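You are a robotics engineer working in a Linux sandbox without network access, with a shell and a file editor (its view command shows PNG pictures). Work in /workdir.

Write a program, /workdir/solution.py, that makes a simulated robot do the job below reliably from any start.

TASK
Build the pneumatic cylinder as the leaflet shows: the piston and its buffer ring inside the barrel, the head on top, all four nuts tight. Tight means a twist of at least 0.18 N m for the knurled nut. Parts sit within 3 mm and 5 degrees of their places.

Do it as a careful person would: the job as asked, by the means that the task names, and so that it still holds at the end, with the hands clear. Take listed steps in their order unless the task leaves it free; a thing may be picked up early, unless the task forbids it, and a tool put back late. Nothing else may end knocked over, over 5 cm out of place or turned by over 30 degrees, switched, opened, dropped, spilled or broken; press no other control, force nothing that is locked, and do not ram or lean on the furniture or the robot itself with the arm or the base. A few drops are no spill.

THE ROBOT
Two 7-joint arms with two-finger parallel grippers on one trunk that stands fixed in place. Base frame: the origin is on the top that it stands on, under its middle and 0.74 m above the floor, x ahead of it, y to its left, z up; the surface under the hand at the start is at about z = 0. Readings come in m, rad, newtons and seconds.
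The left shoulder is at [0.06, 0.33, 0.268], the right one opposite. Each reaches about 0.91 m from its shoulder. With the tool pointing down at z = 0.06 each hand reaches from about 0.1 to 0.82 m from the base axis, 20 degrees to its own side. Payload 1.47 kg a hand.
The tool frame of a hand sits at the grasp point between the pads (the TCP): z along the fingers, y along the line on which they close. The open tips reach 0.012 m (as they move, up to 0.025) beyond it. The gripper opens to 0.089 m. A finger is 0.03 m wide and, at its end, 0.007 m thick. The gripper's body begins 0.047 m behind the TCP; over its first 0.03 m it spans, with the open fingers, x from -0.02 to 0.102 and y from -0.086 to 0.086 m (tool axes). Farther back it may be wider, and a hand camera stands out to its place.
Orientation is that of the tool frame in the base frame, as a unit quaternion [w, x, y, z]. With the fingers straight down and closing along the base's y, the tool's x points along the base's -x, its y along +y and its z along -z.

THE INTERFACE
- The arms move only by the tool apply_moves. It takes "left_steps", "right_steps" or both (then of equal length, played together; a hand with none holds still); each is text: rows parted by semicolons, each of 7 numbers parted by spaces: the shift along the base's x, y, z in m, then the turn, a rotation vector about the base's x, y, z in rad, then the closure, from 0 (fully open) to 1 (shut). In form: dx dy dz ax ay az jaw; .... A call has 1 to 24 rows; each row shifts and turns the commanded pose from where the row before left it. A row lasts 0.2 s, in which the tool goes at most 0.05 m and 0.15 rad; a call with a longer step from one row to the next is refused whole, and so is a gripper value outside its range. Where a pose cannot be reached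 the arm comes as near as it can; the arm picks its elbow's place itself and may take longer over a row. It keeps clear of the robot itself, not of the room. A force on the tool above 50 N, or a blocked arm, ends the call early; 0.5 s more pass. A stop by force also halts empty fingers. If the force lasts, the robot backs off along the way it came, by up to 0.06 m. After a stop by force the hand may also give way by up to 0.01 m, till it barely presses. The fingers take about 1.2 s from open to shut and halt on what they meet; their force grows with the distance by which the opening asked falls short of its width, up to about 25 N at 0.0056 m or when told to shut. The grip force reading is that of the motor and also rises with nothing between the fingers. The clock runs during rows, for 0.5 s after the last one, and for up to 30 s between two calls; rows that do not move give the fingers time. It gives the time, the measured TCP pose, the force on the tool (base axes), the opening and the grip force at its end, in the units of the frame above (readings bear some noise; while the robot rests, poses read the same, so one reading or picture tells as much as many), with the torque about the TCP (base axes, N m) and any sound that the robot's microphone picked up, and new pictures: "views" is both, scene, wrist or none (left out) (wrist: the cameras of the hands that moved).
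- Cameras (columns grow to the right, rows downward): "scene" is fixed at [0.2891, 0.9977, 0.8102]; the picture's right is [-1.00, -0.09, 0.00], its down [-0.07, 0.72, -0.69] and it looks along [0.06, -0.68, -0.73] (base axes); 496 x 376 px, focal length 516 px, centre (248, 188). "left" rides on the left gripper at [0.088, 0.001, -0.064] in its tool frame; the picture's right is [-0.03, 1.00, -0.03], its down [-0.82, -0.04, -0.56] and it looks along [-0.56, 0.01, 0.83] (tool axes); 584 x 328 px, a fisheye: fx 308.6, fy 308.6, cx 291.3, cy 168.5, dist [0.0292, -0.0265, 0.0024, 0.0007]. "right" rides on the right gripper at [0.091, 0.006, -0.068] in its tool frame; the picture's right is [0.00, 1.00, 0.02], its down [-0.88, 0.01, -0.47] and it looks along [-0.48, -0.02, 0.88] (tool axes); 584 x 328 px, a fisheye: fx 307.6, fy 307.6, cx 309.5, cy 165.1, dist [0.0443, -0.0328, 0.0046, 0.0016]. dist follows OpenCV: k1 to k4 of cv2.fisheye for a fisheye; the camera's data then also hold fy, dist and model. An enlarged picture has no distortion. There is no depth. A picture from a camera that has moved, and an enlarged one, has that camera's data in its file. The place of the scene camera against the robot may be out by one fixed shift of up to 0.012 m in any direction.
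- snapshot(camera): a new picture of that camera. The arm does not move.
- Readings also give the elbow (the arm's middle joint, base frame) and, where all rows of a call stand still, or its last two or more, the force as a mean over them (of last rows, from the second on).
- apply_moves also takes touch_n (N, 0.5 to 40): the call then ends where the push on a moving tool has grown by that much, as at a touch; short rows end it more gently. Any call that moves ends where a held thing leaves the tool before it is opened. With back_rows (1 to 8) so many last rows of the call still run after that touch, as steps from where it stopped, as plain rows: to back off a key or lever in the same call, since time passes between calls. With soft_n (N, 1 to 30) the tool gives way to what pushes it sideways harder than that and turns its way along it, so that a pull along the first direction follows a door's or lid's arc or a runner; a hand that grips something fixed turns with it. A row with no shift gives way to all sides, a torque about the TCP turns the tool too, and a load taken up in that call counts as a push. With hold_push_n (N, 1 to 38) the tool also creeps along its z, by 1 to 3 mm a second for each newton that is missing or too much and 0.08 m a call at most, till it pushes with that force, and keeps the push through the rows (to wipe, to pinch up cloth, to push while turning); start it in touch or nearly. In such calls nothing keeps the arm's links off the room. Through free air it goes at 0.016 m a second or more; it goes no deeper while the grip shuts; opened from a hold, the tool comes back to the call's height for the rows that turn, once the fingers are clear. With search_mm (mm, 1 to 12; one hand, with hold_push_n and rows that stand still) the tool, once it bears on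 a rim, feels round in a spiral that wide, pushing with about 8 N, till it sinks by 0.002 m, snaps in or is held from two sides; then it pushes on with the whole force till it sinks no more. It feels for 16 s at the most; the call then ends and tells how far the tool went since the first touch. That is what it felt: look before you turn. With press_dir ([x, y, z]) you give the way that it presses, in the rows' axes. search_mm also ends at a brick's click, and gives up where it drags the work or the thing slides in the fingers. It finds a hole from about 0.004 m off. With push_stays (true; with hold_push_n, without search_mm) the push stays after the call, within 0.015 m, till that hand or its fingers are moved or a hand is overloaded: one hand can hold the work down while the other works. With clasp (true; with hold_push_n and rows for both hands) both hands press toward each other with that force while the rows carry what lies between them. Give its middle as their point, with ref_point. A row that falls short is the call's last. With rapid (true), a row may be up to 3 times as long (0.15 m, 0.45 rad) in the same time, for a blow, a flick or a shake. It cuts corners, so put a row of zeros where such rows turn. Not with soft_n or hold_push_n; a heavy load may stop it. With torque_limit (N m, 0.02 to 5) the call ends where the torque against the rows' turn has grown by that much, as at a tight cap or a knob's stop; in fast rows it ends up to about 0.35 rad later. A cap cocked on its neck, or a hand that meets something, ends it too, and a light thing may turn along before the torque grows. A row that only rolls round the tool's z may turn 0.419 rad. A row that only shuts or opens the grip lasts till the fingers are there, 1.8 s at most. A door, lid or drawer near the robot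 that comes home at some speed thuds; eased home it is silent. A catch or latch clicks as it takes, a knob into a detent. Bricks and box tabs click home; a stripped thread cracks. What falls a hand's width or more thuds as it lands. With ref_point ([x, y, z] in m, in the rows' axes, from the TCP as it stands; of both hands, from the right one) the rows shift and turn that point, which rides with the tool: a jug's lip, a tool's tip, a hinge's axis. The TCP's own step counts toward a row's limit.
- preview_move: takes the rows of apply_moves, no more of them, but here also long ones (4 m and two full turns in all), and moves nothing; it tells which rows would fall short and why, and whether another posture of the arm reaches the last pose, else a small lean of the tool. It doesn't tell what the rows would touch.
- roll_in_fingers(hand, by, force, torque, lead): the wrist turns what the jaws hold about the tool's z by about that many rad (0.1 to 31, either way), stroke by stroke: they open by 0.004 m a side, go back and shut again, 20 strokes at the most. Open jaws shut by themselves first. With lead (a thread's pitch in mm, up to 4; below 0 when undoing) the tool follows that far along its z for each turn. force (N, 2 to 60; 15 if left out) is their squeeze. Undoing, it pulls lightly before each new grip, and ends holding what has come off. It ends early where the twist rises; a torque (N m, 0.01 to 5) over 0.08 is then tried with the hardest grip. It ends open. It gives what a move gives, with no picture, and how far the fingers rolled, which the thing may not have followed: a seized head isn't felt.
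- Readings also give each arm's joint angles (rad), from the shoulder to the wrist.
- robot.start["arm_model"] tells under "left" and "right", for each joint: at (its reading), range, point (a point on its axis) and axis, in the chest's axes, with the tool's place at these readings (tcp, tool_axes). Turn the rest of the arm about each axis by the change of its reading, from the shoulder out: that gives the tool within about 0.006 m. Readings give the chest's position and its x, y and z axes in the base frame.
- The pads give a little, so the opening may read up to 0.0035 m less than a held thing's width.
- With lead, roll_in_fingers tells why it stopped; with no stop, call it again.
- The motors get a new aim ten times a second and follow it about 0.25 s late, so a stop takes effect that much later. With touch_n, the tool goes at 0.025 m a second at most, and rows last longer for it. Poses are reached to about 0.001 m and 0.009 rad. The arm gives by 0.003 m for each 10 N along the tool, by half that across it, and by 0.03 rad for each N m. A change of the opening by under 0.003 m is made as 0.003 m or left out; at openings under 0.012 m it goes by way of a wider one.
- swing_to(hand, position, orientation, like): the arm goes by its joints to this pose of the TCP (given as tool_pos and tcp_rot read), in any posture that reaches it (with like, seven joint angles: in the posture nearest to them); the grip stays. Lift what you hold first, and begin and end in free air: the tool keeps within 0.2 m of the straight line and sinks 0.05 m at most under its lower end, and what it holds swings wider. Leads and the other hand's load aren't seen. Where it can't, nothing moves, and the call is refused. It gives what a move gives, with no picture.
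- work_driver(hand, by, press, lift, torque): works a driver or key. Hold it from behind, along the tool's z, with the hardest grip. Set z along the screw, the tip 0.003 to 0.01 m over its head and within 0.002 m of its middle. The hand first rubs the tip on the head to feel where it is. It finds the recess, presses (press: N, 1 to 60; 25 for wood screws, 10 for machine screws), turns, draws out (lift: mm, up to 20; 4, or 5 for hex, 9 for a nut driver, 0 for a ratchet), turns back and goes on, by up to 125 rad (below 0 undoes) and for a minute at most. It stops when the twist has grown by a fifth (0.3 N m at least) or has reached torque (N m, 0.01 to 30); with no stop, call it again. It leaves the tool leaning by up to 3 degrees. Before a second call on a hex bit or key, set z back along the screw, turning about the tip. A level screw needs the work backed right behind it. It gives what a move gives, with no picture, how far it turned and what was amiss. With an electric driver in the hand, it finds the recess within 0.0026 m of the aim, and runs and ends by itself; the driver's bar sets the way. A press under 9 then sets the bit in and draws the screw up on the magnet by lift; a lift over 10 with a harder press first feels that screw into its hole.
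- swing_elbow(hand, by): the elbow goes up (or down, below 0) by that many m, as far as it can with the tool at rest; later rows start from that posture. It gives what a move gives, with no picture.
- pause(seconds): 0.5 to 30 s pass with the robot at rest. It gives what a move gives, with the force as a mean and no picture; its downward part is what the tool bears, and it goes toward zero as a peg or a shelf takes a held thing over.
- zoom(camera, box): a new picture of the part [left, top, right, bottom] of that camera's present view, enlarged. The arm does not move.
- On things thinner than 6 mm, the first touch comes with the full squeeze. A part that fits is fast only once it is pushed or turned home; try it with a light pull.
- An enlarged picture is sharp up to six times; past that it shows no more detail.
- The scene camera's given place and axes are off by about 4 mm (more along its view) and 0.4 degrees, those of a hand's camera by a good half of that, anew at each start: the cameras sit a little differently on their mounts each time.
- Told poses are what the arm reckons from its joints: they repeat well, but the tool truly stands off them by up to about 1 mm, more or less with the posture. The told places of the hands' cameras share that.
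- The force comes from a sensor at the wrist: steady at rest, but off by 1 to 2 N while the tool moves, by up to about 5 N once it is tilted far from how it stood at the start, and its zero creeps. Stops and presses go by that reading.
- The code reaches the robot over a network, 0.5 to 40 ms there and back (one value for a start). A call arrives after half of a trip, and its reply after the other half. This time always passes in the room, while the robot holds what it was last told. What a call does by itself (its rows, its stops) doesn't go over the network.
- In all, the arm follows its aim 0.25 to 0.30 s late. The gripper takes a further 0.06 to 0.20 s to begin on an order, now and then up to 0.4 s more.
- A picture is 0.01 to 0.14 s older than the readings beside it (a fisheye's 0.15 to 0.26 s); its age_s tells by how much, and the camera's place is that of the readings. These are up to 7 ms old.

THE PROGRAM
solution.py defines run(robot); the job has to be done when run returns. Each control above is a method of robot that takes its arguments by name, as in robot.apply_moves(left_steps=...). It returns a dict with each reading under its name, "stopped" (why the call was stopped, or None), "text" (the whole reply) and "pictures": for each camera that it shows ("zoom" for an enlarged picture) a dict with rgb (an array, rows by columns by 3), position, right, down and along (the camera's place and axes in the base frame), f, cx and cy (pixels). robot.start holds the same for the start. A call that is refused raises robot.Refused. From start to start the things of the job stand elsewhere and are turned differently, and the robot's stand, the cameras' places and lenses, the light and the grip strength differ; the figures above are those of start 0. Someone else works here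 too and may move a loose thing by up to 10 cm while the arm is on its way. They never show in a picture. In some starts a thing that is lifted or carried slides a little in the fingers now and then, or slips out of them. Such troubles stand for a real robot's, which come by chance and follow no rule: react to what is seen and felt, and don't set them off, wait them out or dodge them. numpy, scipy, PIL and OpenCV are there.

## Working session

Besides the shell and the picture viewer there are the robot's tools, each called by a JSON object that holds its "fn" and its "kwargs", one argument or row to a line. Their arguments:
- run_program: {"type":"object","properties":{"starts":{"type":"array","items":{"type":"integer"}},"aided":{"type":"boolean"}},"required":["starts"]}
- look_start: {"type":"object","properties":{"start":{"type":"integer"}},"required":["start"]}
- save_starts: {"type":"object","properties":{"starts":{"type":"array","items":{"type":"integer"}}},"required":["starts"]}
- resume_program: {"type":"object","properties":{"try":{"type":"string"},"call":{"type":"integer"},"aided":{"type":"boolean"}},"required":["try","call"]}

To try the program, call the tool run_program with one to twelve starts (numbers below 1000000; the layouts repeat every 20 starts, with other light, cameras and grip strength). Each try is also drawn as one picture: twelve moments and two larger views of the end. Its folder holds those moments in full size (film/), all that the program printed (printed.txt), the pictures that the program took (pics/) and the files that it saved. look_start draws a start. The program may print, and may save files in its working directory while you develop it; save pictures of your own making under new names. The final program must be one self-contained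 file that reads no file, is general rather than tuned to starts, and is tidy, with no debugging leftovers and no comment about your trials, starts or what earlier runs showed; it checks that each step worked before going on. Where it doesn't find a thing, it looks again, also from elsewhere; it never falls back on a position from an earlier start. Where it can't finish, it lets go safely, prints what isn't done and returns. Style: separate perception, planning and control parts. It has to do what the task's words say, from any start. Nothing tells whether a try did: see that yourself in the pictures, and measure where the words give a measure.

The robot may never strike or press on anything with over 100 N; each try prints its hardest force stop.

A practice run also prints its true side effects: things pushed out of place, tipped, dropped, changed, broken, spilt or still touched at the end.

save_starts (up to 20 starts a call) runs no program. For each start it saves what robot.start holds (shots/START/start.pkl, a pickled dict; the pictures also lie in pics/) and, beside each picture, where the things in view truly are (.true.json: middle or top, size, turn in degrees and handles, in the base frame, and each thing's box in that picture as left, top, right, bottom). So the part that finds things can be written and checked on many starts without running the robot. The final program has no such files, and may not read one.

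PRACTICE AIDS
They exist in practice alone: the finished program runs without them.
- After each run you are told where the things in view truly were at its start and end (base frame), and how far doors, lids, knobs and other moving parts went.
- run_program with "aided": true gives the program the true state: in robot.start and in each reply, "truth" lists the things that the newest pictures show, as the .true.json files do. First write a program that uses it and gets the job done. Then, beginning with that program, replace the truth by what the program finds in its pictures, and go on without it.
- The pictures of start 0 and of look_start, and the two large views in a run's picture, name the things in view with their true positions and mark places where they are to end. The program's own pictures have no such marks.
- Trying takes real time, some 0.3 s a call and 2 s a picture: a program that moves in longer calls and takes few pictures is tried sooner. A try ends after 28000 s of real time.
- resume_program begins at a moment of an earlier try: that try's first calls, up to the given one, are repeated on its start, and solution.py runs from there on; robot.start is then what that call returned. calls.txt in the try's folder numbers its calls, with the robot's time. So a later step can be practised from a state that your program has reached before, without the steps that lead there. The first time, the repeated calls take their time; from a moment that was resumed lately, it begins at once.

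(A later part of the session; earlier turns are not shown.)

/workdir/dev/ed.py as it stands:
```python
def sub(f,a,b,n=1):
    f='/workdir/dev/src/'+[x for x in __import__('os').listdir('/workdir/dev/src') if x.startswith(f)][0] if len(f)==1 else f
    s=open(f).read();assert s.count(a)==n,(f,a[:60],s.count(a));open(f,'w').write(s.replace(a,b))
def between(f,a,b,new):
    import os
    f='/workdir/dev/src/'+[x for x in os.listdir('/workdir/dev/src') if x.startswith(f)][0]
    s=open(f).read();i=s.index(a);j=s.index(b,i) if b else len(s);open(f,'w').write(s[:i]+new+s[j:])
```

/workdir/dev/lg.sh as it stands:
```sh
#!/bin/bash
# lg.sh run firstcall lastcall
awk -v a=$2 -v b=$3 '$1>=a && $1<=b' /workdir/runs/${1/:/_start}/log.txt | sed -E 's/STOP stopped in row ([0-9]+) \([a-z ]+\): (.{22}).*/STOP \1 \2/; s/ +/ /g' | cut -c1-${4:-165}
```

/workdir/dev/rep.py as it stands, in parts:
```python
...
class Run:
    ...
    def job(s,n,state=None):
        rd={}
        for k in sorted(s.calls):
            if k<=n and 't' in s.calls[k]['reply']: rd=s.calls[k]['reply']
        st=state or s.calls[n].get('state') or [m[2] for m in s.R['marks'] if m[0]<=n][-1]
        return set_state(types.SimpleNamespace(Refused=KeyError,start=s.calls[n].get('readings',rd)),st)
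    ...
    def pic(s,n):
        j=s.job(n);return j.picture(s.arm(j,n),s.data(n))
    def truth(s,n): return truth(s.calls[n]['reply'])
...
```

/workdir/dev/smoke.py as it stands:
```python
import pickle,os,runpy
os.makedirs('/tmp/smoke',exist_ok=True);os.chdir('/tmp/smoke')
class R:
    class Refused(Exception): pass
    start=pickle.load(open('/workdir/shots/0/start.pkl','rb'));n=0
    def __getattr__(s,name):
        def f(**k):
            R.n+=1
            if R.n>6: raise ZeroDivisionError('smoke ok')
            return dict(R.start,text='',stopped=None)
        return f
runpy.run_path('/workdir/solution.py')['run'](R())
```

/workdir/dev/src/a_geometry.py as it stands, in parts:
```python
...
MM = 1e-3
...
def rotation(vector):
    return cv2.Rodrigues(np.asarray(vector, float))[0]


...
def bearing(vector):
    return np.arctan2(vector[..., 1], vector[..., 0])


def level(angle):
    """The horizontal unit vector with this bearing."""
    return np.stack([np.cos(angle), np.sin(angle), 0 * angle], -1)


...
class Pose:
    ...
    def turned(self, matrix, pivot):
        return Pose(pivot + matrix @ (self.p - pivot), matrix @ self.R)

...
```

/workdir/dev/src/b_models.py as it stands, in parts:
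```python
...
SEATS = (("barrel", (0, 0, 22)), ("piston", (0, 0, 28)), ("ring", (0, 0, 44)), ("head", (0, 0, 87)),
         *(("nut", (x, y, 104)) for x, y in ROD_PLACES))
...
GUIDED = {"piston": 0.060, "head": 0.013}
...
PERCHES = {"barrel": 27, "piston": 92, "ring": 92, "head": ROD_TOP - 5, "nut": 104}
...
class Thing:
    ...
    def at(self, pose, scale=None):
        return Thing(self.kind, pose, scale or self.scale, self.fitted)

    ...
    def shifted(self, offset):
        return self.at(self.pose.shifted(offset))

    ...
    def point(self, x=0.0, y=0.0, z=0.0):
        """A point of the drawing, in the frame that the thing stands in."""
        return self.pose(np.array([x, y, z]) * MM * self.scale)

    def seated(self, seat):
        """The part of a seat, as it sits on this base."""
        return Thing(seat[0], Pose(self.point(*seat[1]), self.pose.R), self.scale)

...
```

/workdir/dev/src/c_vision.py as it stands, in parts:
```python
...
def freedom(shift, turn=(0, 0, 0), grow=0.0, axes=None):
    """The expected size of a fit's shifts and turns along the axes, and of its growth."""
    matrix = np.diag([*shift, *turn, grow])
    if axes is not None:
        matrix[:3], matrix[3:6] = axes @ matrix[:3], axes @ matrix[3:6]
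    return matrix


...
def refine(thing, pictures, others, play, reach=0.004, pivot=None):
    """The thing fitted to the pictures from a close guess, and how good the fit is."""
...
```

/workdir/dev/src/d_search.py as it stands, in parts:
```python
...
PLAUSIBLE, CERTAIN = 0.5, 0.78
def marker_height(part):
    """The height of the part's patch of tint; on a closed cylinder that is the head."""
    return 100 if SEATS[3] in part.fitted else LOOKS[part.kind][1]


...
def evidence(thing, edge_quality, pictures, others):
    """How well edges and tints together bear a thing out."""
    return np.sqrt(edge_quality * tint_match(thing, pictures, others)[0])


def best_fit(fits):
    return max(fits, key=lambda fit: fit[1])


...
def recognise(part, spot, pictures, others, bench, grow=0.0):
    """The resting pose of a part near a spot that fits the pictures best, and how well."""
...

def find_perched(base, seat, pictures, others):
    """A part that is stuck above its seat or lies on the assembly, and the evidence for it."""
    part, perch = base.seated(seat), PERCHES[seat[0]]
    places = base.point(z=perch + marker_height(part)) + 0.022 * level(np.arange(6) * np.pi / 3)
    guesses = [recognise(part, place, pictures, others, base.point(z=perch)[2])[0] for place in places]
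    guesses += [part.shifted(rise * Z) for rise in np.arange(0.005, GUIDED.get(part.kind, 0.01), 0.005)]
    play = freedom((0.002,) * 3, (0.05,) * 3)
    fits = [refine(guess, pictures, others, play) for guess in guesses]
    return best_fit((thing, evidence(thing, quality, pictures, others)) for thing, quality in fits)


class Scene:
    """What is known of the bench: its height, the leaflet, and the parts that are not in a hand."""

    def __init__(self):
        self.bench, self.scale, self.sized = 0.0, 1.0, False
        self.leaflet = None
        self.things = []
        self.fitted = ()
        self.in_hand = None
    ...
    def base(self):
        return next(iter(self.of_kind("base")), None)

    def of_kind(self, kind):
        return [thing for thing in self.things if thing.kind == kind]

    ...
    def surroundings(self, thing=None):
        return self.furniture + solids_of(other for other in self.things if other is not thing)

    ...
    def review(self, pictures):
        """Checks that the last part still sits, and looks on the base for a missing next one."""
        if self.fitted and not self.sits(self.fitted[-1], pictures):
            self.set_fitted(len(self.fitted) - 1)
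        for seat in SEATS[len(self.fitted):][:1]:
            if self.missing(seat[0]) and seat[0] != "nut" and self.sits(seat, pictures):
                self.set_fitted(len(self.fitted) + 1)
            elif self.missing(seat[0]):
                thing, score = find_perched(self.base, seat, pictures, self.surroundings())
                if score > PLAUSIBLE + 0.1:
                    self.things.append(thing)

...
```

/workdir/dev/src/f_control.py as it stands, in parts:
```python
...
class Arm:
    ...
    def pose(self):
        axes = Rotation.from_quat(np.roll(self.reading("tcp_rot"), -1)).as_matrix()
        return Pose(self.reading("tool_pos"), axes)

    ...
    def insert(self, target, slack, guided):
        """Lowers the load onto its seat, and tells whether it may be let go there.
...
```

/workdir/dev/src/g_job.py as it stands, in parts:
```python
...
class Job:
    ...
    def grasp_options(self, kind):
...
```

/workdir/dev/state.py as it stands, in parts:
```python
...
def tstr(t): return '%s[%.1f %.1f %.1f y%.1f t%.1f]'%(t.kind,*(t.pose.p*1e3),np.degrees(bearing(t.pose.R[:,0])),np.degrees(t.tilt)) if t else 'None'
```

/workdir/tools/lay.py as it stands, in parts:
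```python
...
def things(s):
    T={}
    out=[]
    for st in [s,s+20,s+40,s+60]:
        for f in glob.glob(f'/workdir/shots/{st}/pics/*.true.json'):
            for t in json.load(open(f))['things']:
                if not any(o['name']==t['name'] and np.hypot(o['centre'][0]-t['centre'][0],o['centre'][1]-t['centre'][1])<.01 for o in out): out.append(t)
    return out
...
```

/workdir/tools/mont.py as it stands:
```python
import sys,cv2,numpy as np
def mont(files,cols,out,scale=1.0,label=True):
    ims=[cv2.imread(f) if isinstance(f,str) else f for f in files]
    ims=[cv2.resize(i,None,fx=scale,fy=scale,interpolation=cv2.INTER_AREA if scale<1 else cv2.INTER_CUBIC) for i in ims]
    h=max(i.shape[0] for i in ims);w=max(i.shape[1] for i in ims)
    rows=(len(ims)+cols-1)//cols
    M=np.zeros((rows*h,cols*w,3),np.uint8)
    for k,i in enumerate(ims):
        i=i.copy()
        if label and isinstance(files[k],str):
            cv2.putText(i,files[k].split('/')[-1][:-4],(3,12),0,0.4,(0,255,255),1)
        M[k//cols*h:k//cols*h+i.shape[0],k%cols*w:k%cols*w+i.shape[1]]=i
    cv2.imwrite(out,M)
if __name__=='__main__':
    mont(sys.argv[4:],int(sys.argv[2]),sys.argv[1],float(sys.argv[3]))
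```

```bash
cd /workdir/dev; ./lg.sh 035:25 101 180 150; python rep.py 035:25 3 0.55 103 104 120 124 132 153 157 165 167
```

```text
101 177 mv r 16 d 7.5 -269.4 123.6 -> 337.5 -110.0 203.4 h0.038 p0.002 j7 0.33 F -0.1 0.4 -0.2 T 0.0 g 59.2 
101 177 DROP barrel[336.8 -110.1 131.3 y32.5 t0.1] dist 30
101 177 MISHAP drop barrel
101 177 > recover
102 178 mv r 1 d 0.0 0.0 0.0 -> 337.5 -110.0 203.3 h0.038 p0.002 j7 0.33 F 0.1 0.3 -0.2 T 0.0 g 59.2 
104 178 recheck CHANGED ring[304.3 -12.7 -8.5 y0.2 t0.0] moved -21.8 6.6 0.7
104 178 recognise barrel[485.8 24.5 17.5 y-56.1 t90.0] score 0.67
104 178 > inspect
106 183 mv r 16 d 0.6 -10.1 -11.4 -> 338.5 -119.2 192.1 h1.574 p0.001 j7 -1.10 F -0.1 0.1 -0.2 T 0.01 g 59.2 
106 183 approach a place from which to see the base: right cost 1.12 pitch 0.00
109 187 mv r 16 d 19.6 -20.9 -0.2 -> 358.1 -140.0 192.3 h0.000 p-0.004 j7 0.30 F -0.1 0.0 -0.2 T 0.0 g 59.2 
109 187 approach a place from which to see the base: right cost 1.14 pitch 0.00
112 192 mv r 15 d -20.0 -20.1 -0.4 -> 337.1 -159.8 192.1 h-1.571 p0.000 j7 1.62 F 0.2 0.2 -0.1 T 0.0 g 59.2 
112 192 approach a place from which to see the base: right cost 1.27 pitch 0.00
113 192 confirm base[337.9 -140.3 -8.1 y95.8 t0.0] moved -0.2 -0.2 0.0 score 0.83
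113 192 > station_base 2.5
113 192 > fit 0
114 194 mv r 1 d 0.0 0.0 0.0 -> 337.1 -159.9 192.0 h-1.571 p0.000 j7 1.62 F 0.2 0.2 -0.1 T 0.0 g 88.7 
116 201 mv r 24 d 88.3 144.8 -10.4 -> 425.6 -15.1 181.7 h1.364 p0.003 j7 -0.55 F -0.1 0.0 0.0 T 0.0 g 88.7 
117 204 mv r 14 d 40.1 65.8 -83.5 -> 465.4 51.0 97.2 h2.694 p0.006 j7 -1.54 F 0.2 0.0 -0.2 T 0.0 g 88.7 
117 204 approach the barrel: right cost 10.40 pitch 0.00
120 204 confirm barrel[484.6 22.3 17.7 y-55.1 t90.4] moved -1.3 -2.2 0.2 score 0.63
121 205 mv r 1 d -1.3 -2.6 0.0 -> 463.8 48.3 97.3 h2.704 p-0.003 j7 -1.54 F 0.0 0.1 -0.1 T 0.01 g 88.7 
122 209 mv r 18 d 0.0 0.0 -70.5 touch_n=5 -> 464.1 48.3 26.7 h2.704 p-0.003 j7 -1.47 F 0.1 0.0 -0.2 T 0.0 g 88.7 
123 211 mv r 1 d 0.0 0.0 0.0 -> 464.1 48.3 27.0 h2.702 p-0.006 j7 -1.47 F -0.1 0.0 -0.1 T 0.0 g 50.7 
124 212 mv r 2 d 0.0 0.0 15.0 -> 464.1 48.5 41.0 h2.702 p-0.003 j7 -1.48 F 0.2 0.2 -0.8 T 0.0 g 50.7 
124 212 > set_down
125 212 locate_held barrel slid [0.3 0. 0.1] turn [ 0. 0. -0.] q 0.17
127 216 mv r 10 d -84.3 26.8 8.3 -> 379.5 74.7 49.5 h2.446 p-0.003 j7 -1.10 F 0.1 0.1 -0.7 T 0.0 g 50.7 
127 216 approach a free place: right cost 0.48 pitch -0.00
128 219 mv r 8 d 0.0 0.0 -19.2 touch_n=5 -> 379.5 75.0 30.4 h2.447 p-0.001 j7 -1.07 F 0.0 0.1 -0.7 T 0.0 g 50.7 
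129 220 mv r 6 d 0.0 0.0 -6.2 touch_n=6 -> 379.7 75.8 26.8 h2.446 p-0.004 j7 -1.07 F -0.3 -0.3 3.8 T -0.01 g 50.7 
130 222 mv r 1 d 0.0 0.0 0.0 -> 379.6 75.7 26.8 h2.446 p-0.003 j7 -1.07 F 0.1 0.1 -0.2 T 0.01 g 57.5 
131 223 mv r 4 d 0.0 0.0 71.8 -> 379.3 74.8 95.8 h2.446 p-0.003 j7 -1.16 F 0.1 0.2 -0.2 T 0.01 g 57.5 
132 223 confirm barrel[396.2 49.0 18.1 y-81.0 t90.5] moved 3.4 3.7 0.1 score 0.25
132 223 MISHAP the barrel is not where it was
132 223 > recover
134 223 recognise barrel[404.5 54.6 17.4 y140.7 t89.7] score 0.75
134 223 > inspect
136 228 mv r 12 d -41.4 -195.1 96.1 -> 338.3 -120.2 192.0 h1.571 p-0.003 j7 -1.31 F 0.1 0.1 -0.1 T -0.01 g 57.5 
136 228 approach a place from which to see the base: right cost 1.32 pitch 0.00
139 232 mv r 15 d 19.6 -20.1 -0.1 -> 357.5 -140.4 192.3 h0.000 p0.002 j7 -0.02 F -0.1 0.1 -0.3 T 0.0 g 57.5 
139 232 approach a place from which to see the base: right cost 1.34 pitch 0.00
142 236 mv r 16 d -19.6 -19.9 -0.4 -> 338.0 -161.4 191.6 h-1.574 p0.004 j7 1.32 F 0.1 0.3 0.0 T 0.0 g 57.5 
142 236 approach a place from which to see the base: right cost 1.48 pitch 0.00
143 236 confirm base[337.9 -140.3 -7.9 y95.8 t0.0] moved 0.0 -0.0 0.1 score 0.84
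143 236 > station_base 2.5
143 236 > fit 0
145 242 mv r 17 d -78.0 -358.6 228.4 -> 260.1 -519.1 420.7 h-0.000 p0.443 j7 -0.94 F -0.2 0.2 -0.2 T -0.01 g 57.5 
146 244 swing_to SWING [ 0.26 -0.52 0.419] gles: [-0.119, -1.072, -0.44, 2.302, -0.204, 1.436, -0.44]
147 245 mv r 1 d 0.0 0.0 0.0 -> 259.9 -520.0 419.9 h0.000 p0.454 j7 -0.44 F -0.2 0.2 -0.3 T -0.01 g 68.7 
149 252 mv r 24 d 143.4 473.3 -195.7 -> 403.4 -46.2 223.8 h1.974 p-0.249 j7 -1.07 F 0.0 0.1 0.1 T 0.0 g 68.7 
150 254 mv r 11 d -29.2 126.4 -125.8 -> 374.4 79.4 96.7 h2.451 p-0.601 j7 -0.87 F -0.1 0.2 -0.3 T -0.01 g 68.7 
150 254 approach the barrel: right cost 3.50 pitch -0.60
153 254 confirm barrel[404.6 54.7 18.1 y143.7 t89.8] moved 0.1 0.1 0.7 score 0.57
154 255 mv r 1 d 0.0 0.0 1.7 -> 374.6 79.6 99.1 h2.451 p-0.601 j7 -0.87 F -0.1 0.2 -0.3 T -0.02 g 68.7 
155 259 mv r 17 d 0.0 0.0 -68.5 touch_n=5 -> 374.9 79.4 29.5 h2.451 p-0.601 j7 -0.77 F 0.0 0.0 -0.2 T -0.01 g 68.7 
156 261 mv r 1 d 0.0 0.0 0.0 -> 374.8 79.5 29.6 h2.451 p-0.601 j7 -0.77 F 0.1 0.1 0.0 T -0.01 g 50.7 
157 262 mv r 2 d 0.0 0.0 15.0 -> 374.4 79.3 45.2 h2.451 p-0.601 j7 -0.79 F 0.0 0.1 -1.0 T -0.01 g 50.7 
157 262 > set_down
158 262 locate_held barrel slid [-0.1 0.2 0. ] turn [0. 0. 0.] q 0.47
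160 268 mv r 17 d -25.8 13.2 7.7 -> 348.2 92.9 52.8 h2.445 p0.962 j7 -2.15 F 0.1 0.1 -0.9 T 0.05 g 50.7 
160 268 approach a free place: right cost 0.32 pitch 0.97
161 270 mv r 7 d 0.0 0.0 -18.9 touch_n=5 -> 347.6 93.1 33.7 h2.447 p0.962 j7 -2.17 F 0.1 0.1 -0.7 T 0.04 g 50.7 
162 271 mv r 5 d 0.0 0.0 -5.8 touch_n=6 -> 348.5 93.0 32.1 h2.447 p0.969 j7 -2.17 F 0.3 -0.1 0.3 T 0.04 g 50.7 STOP 5 the force on the tool 
163 273 mv r 1 d 0.0 0.0 0.0 -> 348.5 93.0 32.1 h2.447 p0.969 j7 -2.17 F 0.1 0.2 -0.1 T 0.06 g 58.1 
164 274 mv r 5 d 0.0 0.0 89.5 -> 348.2 92.7 121.7 h2.445 p0.965 j7 -2.09 F 0.1 0.1 -0.2 T 0.04 g 58.1 
165 274 confirm barrel[339.0 101.4 -8.1 y140.1 t0.0] moved -0.8 0.8 -0.1 score 0.42
165 274 MISHAP the barrel is not where it was
165 274 > recover
167 274 recognise barrel[338.6 101.3 -8.0 y0.0 t0.0] score 0.41
167 274 > inspect
169 281 mv r 20 d -11.6 -210.0 70.2 -> 337.1 -116.9 191.3 h1.568 p-0.001 j7 -1.44 F -0.1 0.2 -0.4 T 0.0 g 58.1 
169 281 approach a place from which to see the base: right cost 1.32 pitch 0.00
172 285 mv r 16 d 19.5 -20.4 0.6 -> 355.8 -136.9 192.6 h0.000 p0.000 j7 -0.15 F -0.1 0.1 -0.2 T 0.0 g 58.1 
172 285 approach a place from which to see the base: right cost 1.34 pitch 0.00
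175 290 mv r 18 d -95.8 -383.1 227.4 -> 259.9 -520.4 419.4 h-0.000 p0.452 j7 -1.10 F 0.0 0.3 -0.2 T -0.01 g 58.1 
176 292 swing_to SWING [ 0.26 -0.52 0.42] gles: [-0.119, -1.068, -0.44, 2.3, -0.204, 1.438, -0.445]
178 296 mv r 17 d 76.7 362.9 -227.7 -> 335.9 -157.2 192.2 h-1.571 p0.000 j7 1.82 F 0.1 0.2 -0.3 T 0.01 g 58.1 
178 296 approach a place from which to see the base: right cost 1.49 pitch 0.00
179 296 confirm base[337.9 -140.2 -8.2 y95.8 t0.0] moved 1.3 -2.9 -0.1 score 0.83
179 296 seat_gap barrel inf
179 296 find_perched barrel[333.2 -140.4 23.0 y95.8 t3.8] score 0.28
179 296 > leaveTraceback (most recent call last):
  File "/workdir/dev/rep.py", line 28, in <module>
    if __name__=='__main__': Run(sys.argv[1]).show(list(map(int,sys.argv[4:])),int(sys.argv[2]),float(sys.argv[3]))
                             ~~~~~~~~~~~~~~~~~~~~~^^^^^^^^^^^^^^^^^^^^^^^^^^^^^^^^^^^^^^^^^^^^^^^^^^^^^^^^^^^^^^^^^
  File "/workdir/dev/rep.py", line 26, in show
    im=np.ascontiguousarray(s.data(n)['rgb'][...,::-1]);cv2.putText(im,str(n),(3,16),0,.6,(0,255,255),1);ims.append(im)
                            ~~~~~~^^^
  File "/workdir/dev/rep.py", line 11, in data
    d=dict(next(iter(s.calls[n]['pics'].values())))
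           ~~~~^^^^^^^^^^^^^^^^^^^^^^^^^^^^^^^^^^^
StopIteration
```

View /tmp/m.png

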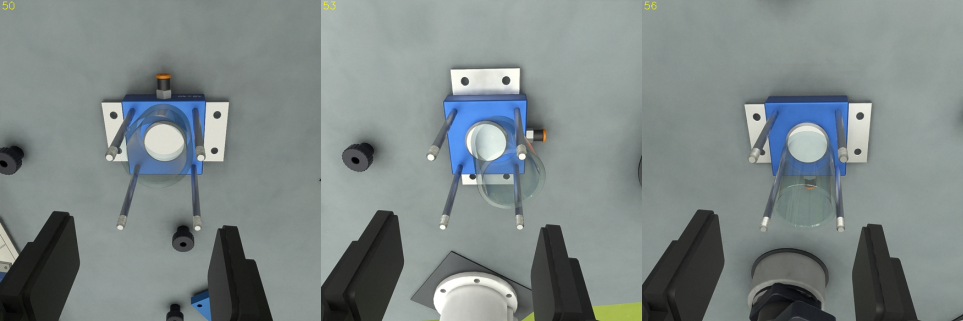

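```bash
cd /workdir/dev; export OMP_NUM_THREADS=1; python rep.py 035:25 3 0.55 104 120 125 132 153 158 165 167; cat > /tmp/t.py <<'E'
import sys;sys.path.insert(0,'/workdir/dev')
from rep import *
r=Run('035:25')
for n in (104,120,125,132,134,153,158,165,167):
    print(n,[ (k,np.round(v,3).tolist()) if not isinstance(v,dict) else (k,v) for k,v in r.truth(n).items() if 'barrel' in k or 'tube' in k])
E
python /tmp/t.py
```

```text
Traceback (most recent call last):
  File "/tmp/t.py", line 5, in <module>
    print(n,[ (k,np.round(v,3).tolist()) if not isinstance(v,dict) else (k,v) for k,v in r.truth(n).items() if 'barrel' in k or 'tube' in k])
                 ~~~~~~~~^^^^^
TypeError: unsupported operand type(s) for *: 'dict' and 'float'
```

View /tmp/m.png

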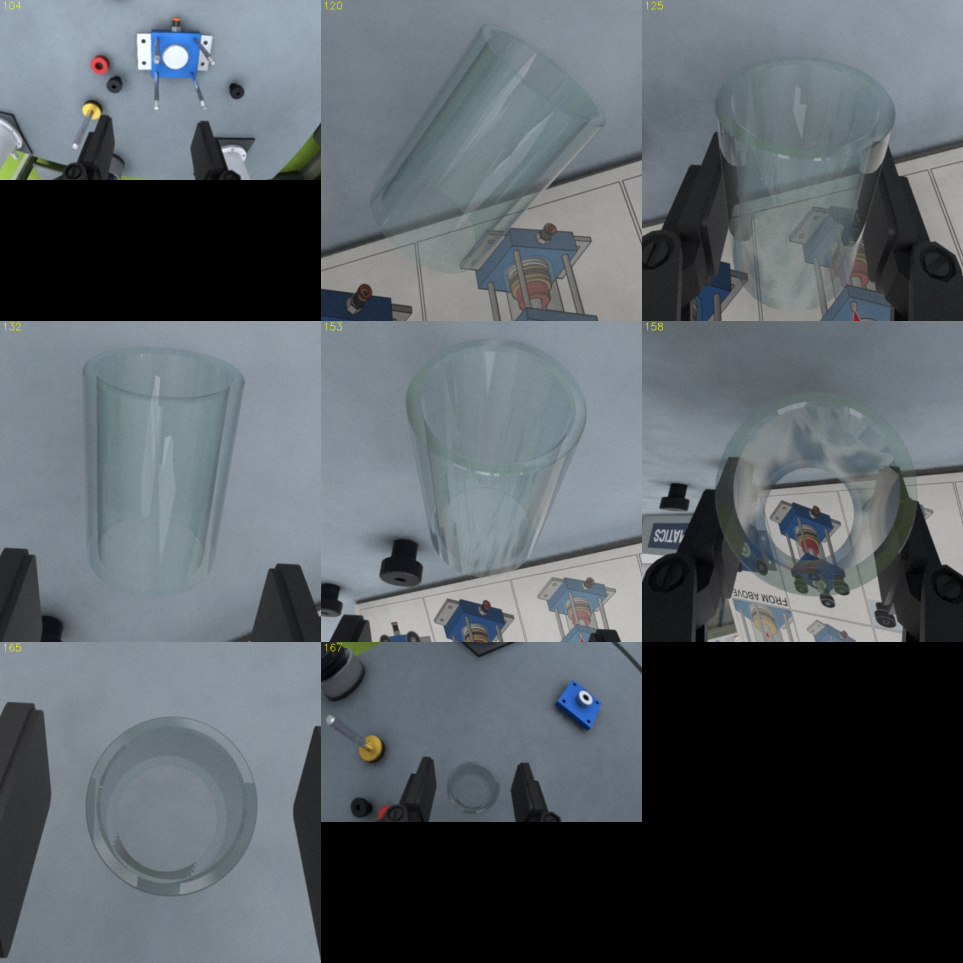

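```bash
cd /workdir/dev; export OMP_NUM_THREADS=1; ./lg.sh 035:27 90 116 120 | grep -v " mv "; ./lg.sh 035:31 60 88 120 | grep -v " mv "; cat load.py | head -50; cat state.py
```

```text
90 143 PREVIEW left hand would fall short: row 8, 9, 10, 11, 12, 13, 14, 15, 16, 17 (row 8: the arm would meet the robot
91 143 PREVIEW left hand would fall short: row 12, 13, 14, 15, 16, 17 (row 12: the arm would meet the robot's body; shor
92 143 PREVIEW left hand would fall short: row 8, 9, 10, 11, 12, 13, 14, 15, 16, 17 (row 8: the arm would meet the robot
93 143 PREVIEW left hand would fall short: row 12, 13, 14, 15, 16, 17 (row 12: the arm would meet the robot's body; shor
94 143 PREVIEW left hand would fall short: row 8, 9, 10, 11, 12, 13, 14, 15, 16, 17 (row 8: the arm would meet the robot
95 143 PREVIEW left hand would fall short: row 8, 9, 10, 11, 12, 13, 14, 15, 16, 17 (row 8: the arm would meet the robot
97 145 PREVIEW left hand would fall short: row 13, 14, 15, 16, 17 (row 13: the arm would meet the robot's body; short by
98 145 PREVIEW left hand would fall short: row 12, 13, 14, 15, 16, 17 (row 12: the arm would meet the robot's body; shor
99 145 PREVIEW left hand would fall short: row 12, 13, 14, 15, 16, 17 (row 12: the arm would meet the robot's body; shor
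100 145 PREVIEW left hand would fall short: row 8, 9, 10, 11, 12, 13, 14, 15, 16, 17 (row 8: the arm would meet the robo
101 145 PREVIEW left hand would fall short: row 8, 9, 10, 11, 12, 13, 14, 15, 16, 17 (row 8: the arm would meet the robo
102 145 PREVIEW left hand would fall short: row 13, 14, 15, 16, 17 (row 13: the arm would meet the robot's body; short b
103 145 PREVIEW left hand would fall short: row 8, 9, 10, 11, 12, 13, 14, 15, 16, 17 (row 8: the arm would meet the robo
104 145 PREVIEW left hand would fall short: row 12, 13, 14, 15, 16, 17 (row 12: the arm would meet the robot's body; sho
105 145 PREVIEW left hand would fall short: row 8, 9, 10, 11, 12, 13, 14, 15, 16, 17 (row 8: the arm would meet the robo
106 145 PREVIEW left hand would fall short: row 8, 9, 10, 11, 12, 13, 14, 15, 16, 17 (row 8: the arm would meet the robo
110 155 approach the barrel: left cost 11.30 pitch -0.60
113 155 confirm barrel[53.6 158.2 22.9 y-32.0 t90.5] moved -1.1 -0.8 0.1 score 0.01
113 155 MISHAP the barrel is not where it was
113 155 > recover
116 156 recognise barrel[3.8 69.3 22.7 y153.2 t90.0] score 0.76
116 156 recognise barrel[3.5 69.2 22.6 y144.3 t90.0] score 0.76
116 156 > inspect
65 120 DROP barrel[306.4 51.3 132.5 y29.8 t0.2] dist 33
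65 120 MISHAP drop barrel
65 120 > recover
68 120 recognise barrel[397.4 129.5 23.0 y-115.4 t90.5] score 0.76
68 120 > inspect
70 124 approach a place from which to see the base: left cost 1.12 pitch 0.00
74 131 approach a place from which to see the base: left cost 1.15 pitch 0.00
77 136 approach a place from which to see the base: left cost 1.15 pitch 0.00
78 136 confirm base[300.3 20.7 -1.8 y76.8 t0.0] moved -0.2 -0.5 0.1 score 0.81
78 136 > station_base 2.5
78 136 > fit 0
82 145 approach the barrel: left cost 3.71 pitch -0.60
84 145 recheck CHANGED nut[270.1 156.5 -3.1 y-0.1 t0.0] moved -2.6 -3.1 -0.6
85 145 confirm barrel[392.5 132.1 22.8 y-114.3 t90.2] moved -4.9 2.6 -0.3 score 0.13
85 145 MISHAP the barrel is not where it was
85 145 > recover
88 147 recognise barrel[451.7 154.7 -1.9 y-0.3 t0.0] score 0.37
88 147 > inspect
import sys,glob,pickle,time,types
sys.path.insert(0,'/workdir/tools')
from mont import mont
for _f in sorted(glob.glob('/workdir/dev/src/*.py')): exec(compile(open(_f).read(),_f,'exec'),globals())
np.set_printoptions(precision=3,suppress=True,linewidth=170)
def truth(r):
    T={}
    for t in r['truth']: T.setdefault(t['name'].split()[-1],[]).append(t)
    return T
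def mkpic(p,corr=None):
    tool=Pose(p['tp'],p['tR']);pose=told_pose(p)
    if corr is not None: pose=pose@corr
    rs=[s.placed(tool) for s in finger_solids(p['gap'])]+TRUNK
    for h,(tp,tR,q) in p.get('both',{}).items():
        rs+=link_solids(h,Pose(tp,tR))
        if h!=p['hand']: rs+=[s.placed(Pose(tp,tR)) for s in hand_solids(.089)]
    q=Picture(p,pose,rs);q.tool=tool;q.gap=p['gap'];return q
def draw(pic,solids,others=[],k=1,reach=.001,im=None):
    if im is None: im=cv2.resize(np.ascontiguousarray(pic.rgb[...,::-1]),None,fx=k,fy=k,interpolation=cv2.INTER_CUBIC)
    m=EdgeMatch(pic,solids,others,reach)
    good=m.strength*ramp(abs(m.misses)/(.3*MM+m.pixel),1.6,.8)
    for (u,v),g in zip(pic.project(m.points)*k-.5,good): cv2.circle(im,(int(u*16),int(v*16)),14,(0,255,0) if g>.5 else (0,0,255),-1,cv2.LINE_AA,4)
    return im
def survey_pics(f):
    P=pickle.load(open(f,'rb'));pics=[]
    for h in SIDES:
        fp=[mkpic(P[k]) for k in P if k.startswith(h+'finger') and not k.endswith('s1')]
        for p in fp: p.robot_solids=[];p.pose=p.tool.inverse()@p.pose
        m,q=mounting(fp[0].pose,fp,fp[0].gap)
        pics+=[mkpic(P[h+str(k)],fp[0].pose.inverse()@m) for k in range(3)]
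    name=f.split('start')[1].split('/')[0]
    return name,pics,truth({'truth':pickle.load(open('/workdir/dev/layouts.pkl','rb'))[int(name)%20]})
SURVEY_FILES=sorted(glob.glob('/workdir/runs/01[24]_start*/pics.pkl'))
def _p(p): return (p.p.tolist(),p.R.tolist())
def _P(p): return Pose(p[0],np.array(p[1]))
def _t(t): return t and (t.kind,_p(t.pose),float(t.scale),[SEATS.index(s) for s in t.fitted])
def _T(t): return t and Thing(t[0],_P(t[1]),t[2],tuple(SEATS[k] for k in t[3]))
def get_state(job):
    S=job.scene
    return dict(bench=float(S.bench),scale=float(S.scale),sized=S.sized,leaflet=_t(S.leaflet),things=[_t(t) for t in S.things],fitted=[SEATS.index(s) for s in S.fitted],in_hand=S.in_hand,
      arms=[dict(opening=float(a.opening),load=_t(a.load),grasp=a.grasp and (float(a.grasp.width),a.grasp.point.tolist()),way_out=a.way_out and [w.tolist() for w in a.way_out],told=_p(a.told_mount),err=_p(a.mount_error),
        lens={k:(np.array(v).tolist()) for k,v in a.lens.items() if k!='rgb'}) for a in job.arms])
def set_state(robot,st):
    start=dict(robot.start);start['pictures']={h:dict(a['lens'],rgb=np.zeros((328,584,3))) for h,a in zip(SIDES,st['arms'])}
    robot.start=start;job=Job(robot);S=job.scene
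    S.bench,S.scale,S.sized,S.in_hand=st['bench'],st['scale'],st['sized'],st['in_hand'];S.leaflet=_T(st['leaflet']);S.things=[_T(t) for t in st['things']];S.fitted=tuple(SEATS[k] for k in st['fitted'])
    for a,s in zip(job.arms,st['arms']):
        a.opening=s['opening'];a.load=_T(s['load']);a.grasp=s['grasp'] and Grasp(None,None,s['grasp'][0],None,np.array(s['grasp'][1]),0,0);a.way_out=s['way_out'] and tuple(map(np.array,s['way_out']));a.told_mount=_P(s['told']);a.mount_error=_P(s['err'])
    return job
def tstr(t): return '%s[%.1f %.1f %.1f y%.1f t%.1f]'%(t.kind,*(t.pose.p*1e3),np.degrees(bearing(t.pose.R[:,0])),np.degrees(t.tilt)) if t else 'None'
```

```bash
cd /workdir/dev; export OMP_NUM_THREADS=1; python rep.py 035:31 3 0.55 83 85 87; cat > /tmp/t.py <<'E'
import sys;sys.path.insert(0,'/workdir/dev')
from rep import *
for name,ns in (('035:31',(67,68,83,85,87)),('035:27',(111,112,115,116))):
  r=Run(name)
  for n in ns:
    T=r.truth(n)
    print(n,[ {a:(np.round(b,3).tolist() if not isinstance(b,(str,dict)) else b) for a,b in t.items() if a in ('middle','top','turn')} for k,v in T.items() for t in v if 'barrel' in k])
E
python /tmp/t.py
```

```text
67 [{}]
68 [{}]
83 [{}]
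85 [{}]
87 [{}]
111 [{}]
112 [{}]
115 [{}]
116 [{}]
```

View /tmp/m.png

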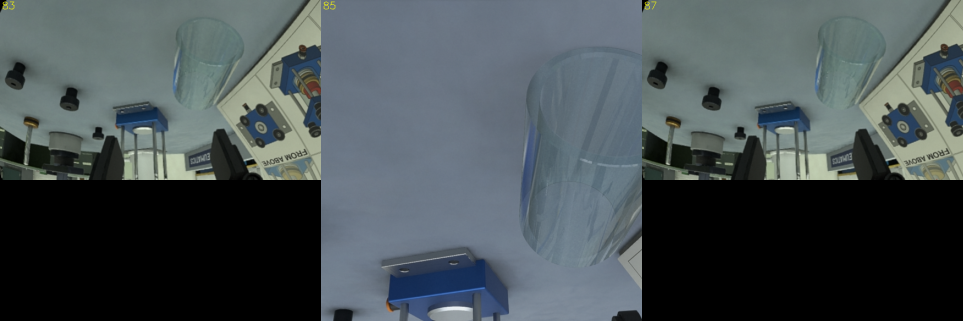

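```bash
cd /workdir/dev; export OMP_NUM_THREADS=1; cat > /tmp/t.py <<'E'
import sys;sys.path.insert(0,'/workdir/dev')
from rep import *
def perched(base, seat, pictures, others):
    part, perch = base.seated(seat), PERCHES[seat[0]]
    ways = level(np.arange(8) * np.pi / 4 + bearing(base.pose.R[:,0]))
    guesses=[part.at(part.pose.turned(rotation(lean*np.cross(Z,way)),part.pose.p).shifted(0.003*Z+0.005*way)) for way in ways for lean in (0.13,)]
    play = freedom((0.003,) * 3, (0.07,) * 3)
    fits = [refine(guess, pictures, others, play) for guess in guesses]
    for thing,q in fits: print(tstr(thing),thing.centre,'%.2f'%q,'%.2f'%evidence(thing, q, pictures, others))
for name,ns in (('035:21',(50,53,56)),('035:25',(170,173,179))):
    r=Run(name);job=r.job(ns[-1]);P=[r.pic(n) for n in ns];S=job.scene
    print(tstr(S.base),r.truth(ns[-1]).get('barrel'))
    perched(S.base,SEATS[0],P,S.surroundings())
E
python /tmp/t.py
```

```text
base[193.0 97.7 -2.5 y125.9 t0.0] [{'name': 'cylinder barrel', 'centre': [0.18, 0.088, 0.06], 'size': [0.049, 0.049, 0.072], 'yaw': -126.0, 'tilt': 10, 'foot_top_z': [0.02, 0.1]}]
barrel[187.1 102.0 26.6 y125.9 t5.6] [0.186 0.105 0.062] 0.16 0.26
barrel[185.5 100.0 24.0 y125.8 t4.6] [0.183 0.1   0.06 ] 0.19 0.30
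barrel[187.5 94.1 24.6 y125.6 t8.4] [0.183 0.091 0.06 ] 0.47 0.54
barrel[187.3 93.8 25.1 y126.3 t7.4] [0.188 0.089 0.061] 0.28 0.40
barrel[194.2 93.9 25.6 y125.8 t7.8] [0.197 0.09  0.061] 0.22 0.32
barrel[198.2 97.3 25.6 y125.8 t7.6] [0.203 0.097 0.061] 0.23 0.31
barrel[196.2 102.3 22.3 y126.2 t7.9] [0.2   0.105 0.058] 0.22 0.30
barrel[192.1 103.6 25.6 y126.1 t7.6] [0.194 0.108 0.061] 0.11 0.20
base[336.6 -137.3 -8.7 y95.8 t0.0] [{'name': 'cylinder barrel', 'centre': [0.339, 0.101, 0.03], 'size': [0.051, 0.051, 0.075], 'yaw': -85.0, 'tilt': 0, 'foot_top_z': [-0.007, 0.067]}]
barrel[338.1 -135.2 19.7 y95.7 t10.7] [ 0.336 -0.128  0.056] 0.12 0.22
barrel[332.8 -135.2 18.4 y95.7 t7.3] [ 0.329 -0.132  0.055] 0.13 0.22
barrel[333.2 -139.8 17.1 y95.8 t8.0] [ 0.328 -0.14   0.054] 0.17 0.25
barrel[333.3 -137.7 15.4 y96.2 t8.4] [ 0.33  -0.142  0.052] 0.17 0.26
barrel[338.7 -149.4 18.5 y95.8 t3.2] [ 0.338 -0.151  0.056] 0.10 0.20
barrel[344.0 -141.6 19.7 y95.7 t4.5] [ 0.346 -0.144  0.057] 0.08 0.18
barrel[343.1 -131.5 16.7 y95.6 t7.4] [ 0.347 -0.134  0.054] 0.11 0.21
barrel[343.3 -135.9 17.8 y96.2 t8.1] [ 0.345 -0.131  0.055] 0.10 0.20
```

```bash
cd /workdir/dev; export OMP_NUM_THREADS=1; cat ed.py; cat > /tmp/e.py <<'E'
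import sys;sys.path.insert(0,'/workdir/dev')
from ed import *
between('d','def find_perched(','class Scene:','''def find_perched(base, seat, pictures, others):
    """A part that is stuck above its seat or lies on the assembly, and the evidence for it."""
    def fit(guess):
        thing, quality = refine(guess, pictures, others, freedom((0.003,) * 3, (0.07,) * 3))
        return thing, evidence(thing, quality, pictures, others)

    part, perch = base.seated(seat), base.point(z=PERCHES[seat[0]])
    ways = level(bearing(base.pose.R[:, 0]) + np.arange(8) * np.pi / 4)
    lying = [recognise(part, perch + marker_height(part) * MM * Z + 0.022 * way, pictures, others,
                       perch[2])[0] for way in ways]
    leaning = [part.at(part.pose.turned(rotation(0.14 * np.cross(Z, way)), part.pose.p))
               .shifted(0.003 * Z + 0.005 * way) for way in ways]
    stuck = [part.shifted(rise * Z) for rise in np.arange(0.005, GUIDED.get(part.kind, 0.01), 0.005)]
    return fit(best_fit(map(fit, lying + leaning + stuck))[0])


''')
sub('d','''                if score > PLAUSIBLE + 0.1:
                    self.things.append(thing)''','''                if score > PLAUSIBLE:
                    self.things.append(thing)''')
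E
python /tmp/e.py; cat > /tmp/t.py <<'E'
import sys;sys.path.insert(0,'/workdir/dev')
from rep import *
for name,ns,k in (('035:21',(50,53,56),0),('035:25',(170,173,179),0)):
    r=Run(name);job=r.job(ns[-1]);P=[r.pic(n) for n in ns];S=job.scene
    t0=time.time();t,s=find_perched(S.base,SEATS[k],P,S.surroundings());print(tstr(t),t.centre,s,time.time()-t0)
    S.review(P);print([tstr(t) for t in S.of_kind('barrel')])
    if S.of_kind('barrel'): print(sorted(round(o.cost,2) for o in job.grasp_options('barrel'))[:5])
E
python /tmp/t.py; grep -n "class Scene" src/d_search.py
```

```text
def sub(f,a,b,n=1):
    f='/workdir/dev/src/'+[x for x in __import__('os').listdir('/workdir/dev/src') if x.startswith(f)][0] if len(f)==1 else f
    s=open(f).read();assert s.count(a)==n,(f,a[:60],s.count(a));open(f,'w').write(s.replace(a,b))
def between(f,a,b,new):
    import os
    f='/workdir/dev/src/'+[x for x in os.listdir('/workdir/dev/src') if x.startswith(f)][0]
    s=open(f).read();i=s.index(a);j=s.index(b,i) if b else len(s);open(f,'w').write(s[:i]+new+s[j:])
barrel[187.3 94.0 24.9 y125.0 t8.3] [0.183 0.091 0.06 ] 0.5305435891512233 3.019368886947632
['barrel[187.3 94.0 24.9 y125.0 t8.3]']
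[np.float64(1.74), np.float64(1.74), np.float64(2.31), np.float64(3.03), np.float64(4.34)]
barrel[333.3 -138.0 14.6 y96.0 t9.4] [ 0.329 -0.142  0.051] 0.28043841027760574 2.9767253398895264
[]
247:class Scene:
```

```bash
cd /workdir/dev; export OMP_NUM_THREADS=1; cat m5.py; cat nuts.py; python build.py dev m5.py; python smoke.py | tail -2
```

```text
PATIENCE=8
def watch(rec):
    screw=Arm.screw;gr=Job.go_round;out=[]
    def yaws(arm):
        T=arm.readings['truth'];b=[t for t in T if 'base' in t['name']][0]['yaw']
        return min([t for t in T if 'nut' in t['name']],key=lambda t:norm(np.array(t['centre'])[:2]-arm.pose.p[:2]))['yaw']-b
    def s2(arm,stroke,angle,torque,stride=ROLL):
        if stride==ROLL: return screw(arm,stroke,angle,torque)
        y=yaws(arm);r=screw(arm,stroke,angle,torque,stride)
        out.append('.' if r==np.inf and torque==SNUG else '%d'%((y-yaws(arm)+60)%360-60)+'*'*int(r==np.inf));return r
    def g2(self,arm,angle,torque):
        out.append('|' if torque==SNUG else '|%.2f:'%torque);return gr(self,arm,angle,torque)
    Arm.screw=s2;Job.go_round=g2;return out
def main(rec):
    out=watch(rec)
    try:
        if FIRST:
            job=set_state(rec,STATE);job.persist(job.tighten);job.persist(job.verify);job.leave()
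        else: _run(rec)
    finally: print(' '.join(out).replace('. ','.'))
"""nuts.py RUN [start nut]: how each nut truly turned"""
import sys,glob,pickle,numpy as np
for d in sorted(glob.glob('/workdir/runs/%s_start%s'%(sys.argv[1],sys.argv[2] if len(sys.argv)>2 else '*'))):
    R=pickle.load(open(d+'/rec.pkl','rb'));first=[m[0] for m in R['marks'] if m[1]=='tighten'][0]
    last=None;tot=np.zeros(4);peak=np.zeros(4);back=np.zeros(4);where=[0]*4;seq=[]
    for i,c in enumerate(R['calls']):
        n=i+1+R['first'];T=c['reply'].get('truth')
        if n<first or not T or c['name']!='apply_moves': continue
        N=[t for t in T if 'nut' in t['name']];B=[t for t in T if 'base' in t['name']]
        if len(N)<4 or not B: continue
        y=np.array([t['yaw']-B[0]['yaw'] for t in N])
        if last is not None:
            dy=(last-y+60)%360-60;tot+=dy;peak=np.maximum(peak,tot)
            for k in range(4):
                if peak[k]-tot[k]>back[k]: back[k]=peak[k]-tot[k];where[k]=n
            if len(sys.argv)>3 and abs(dy[int(sys.argv[3])])>1: seq.append('%d:%d(%s)'%(n,dy[int(sys.argv[3])],c['kw'].get('torque_limit','') and '%.2f'%c['kw']['torque_limit']))
        last=y
    print(d[-7:],'total',tot,'back',back,where,*seq)
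2204 lines
UNDEFINED STATE in main
ZeroDivisionError: smoke ok
```

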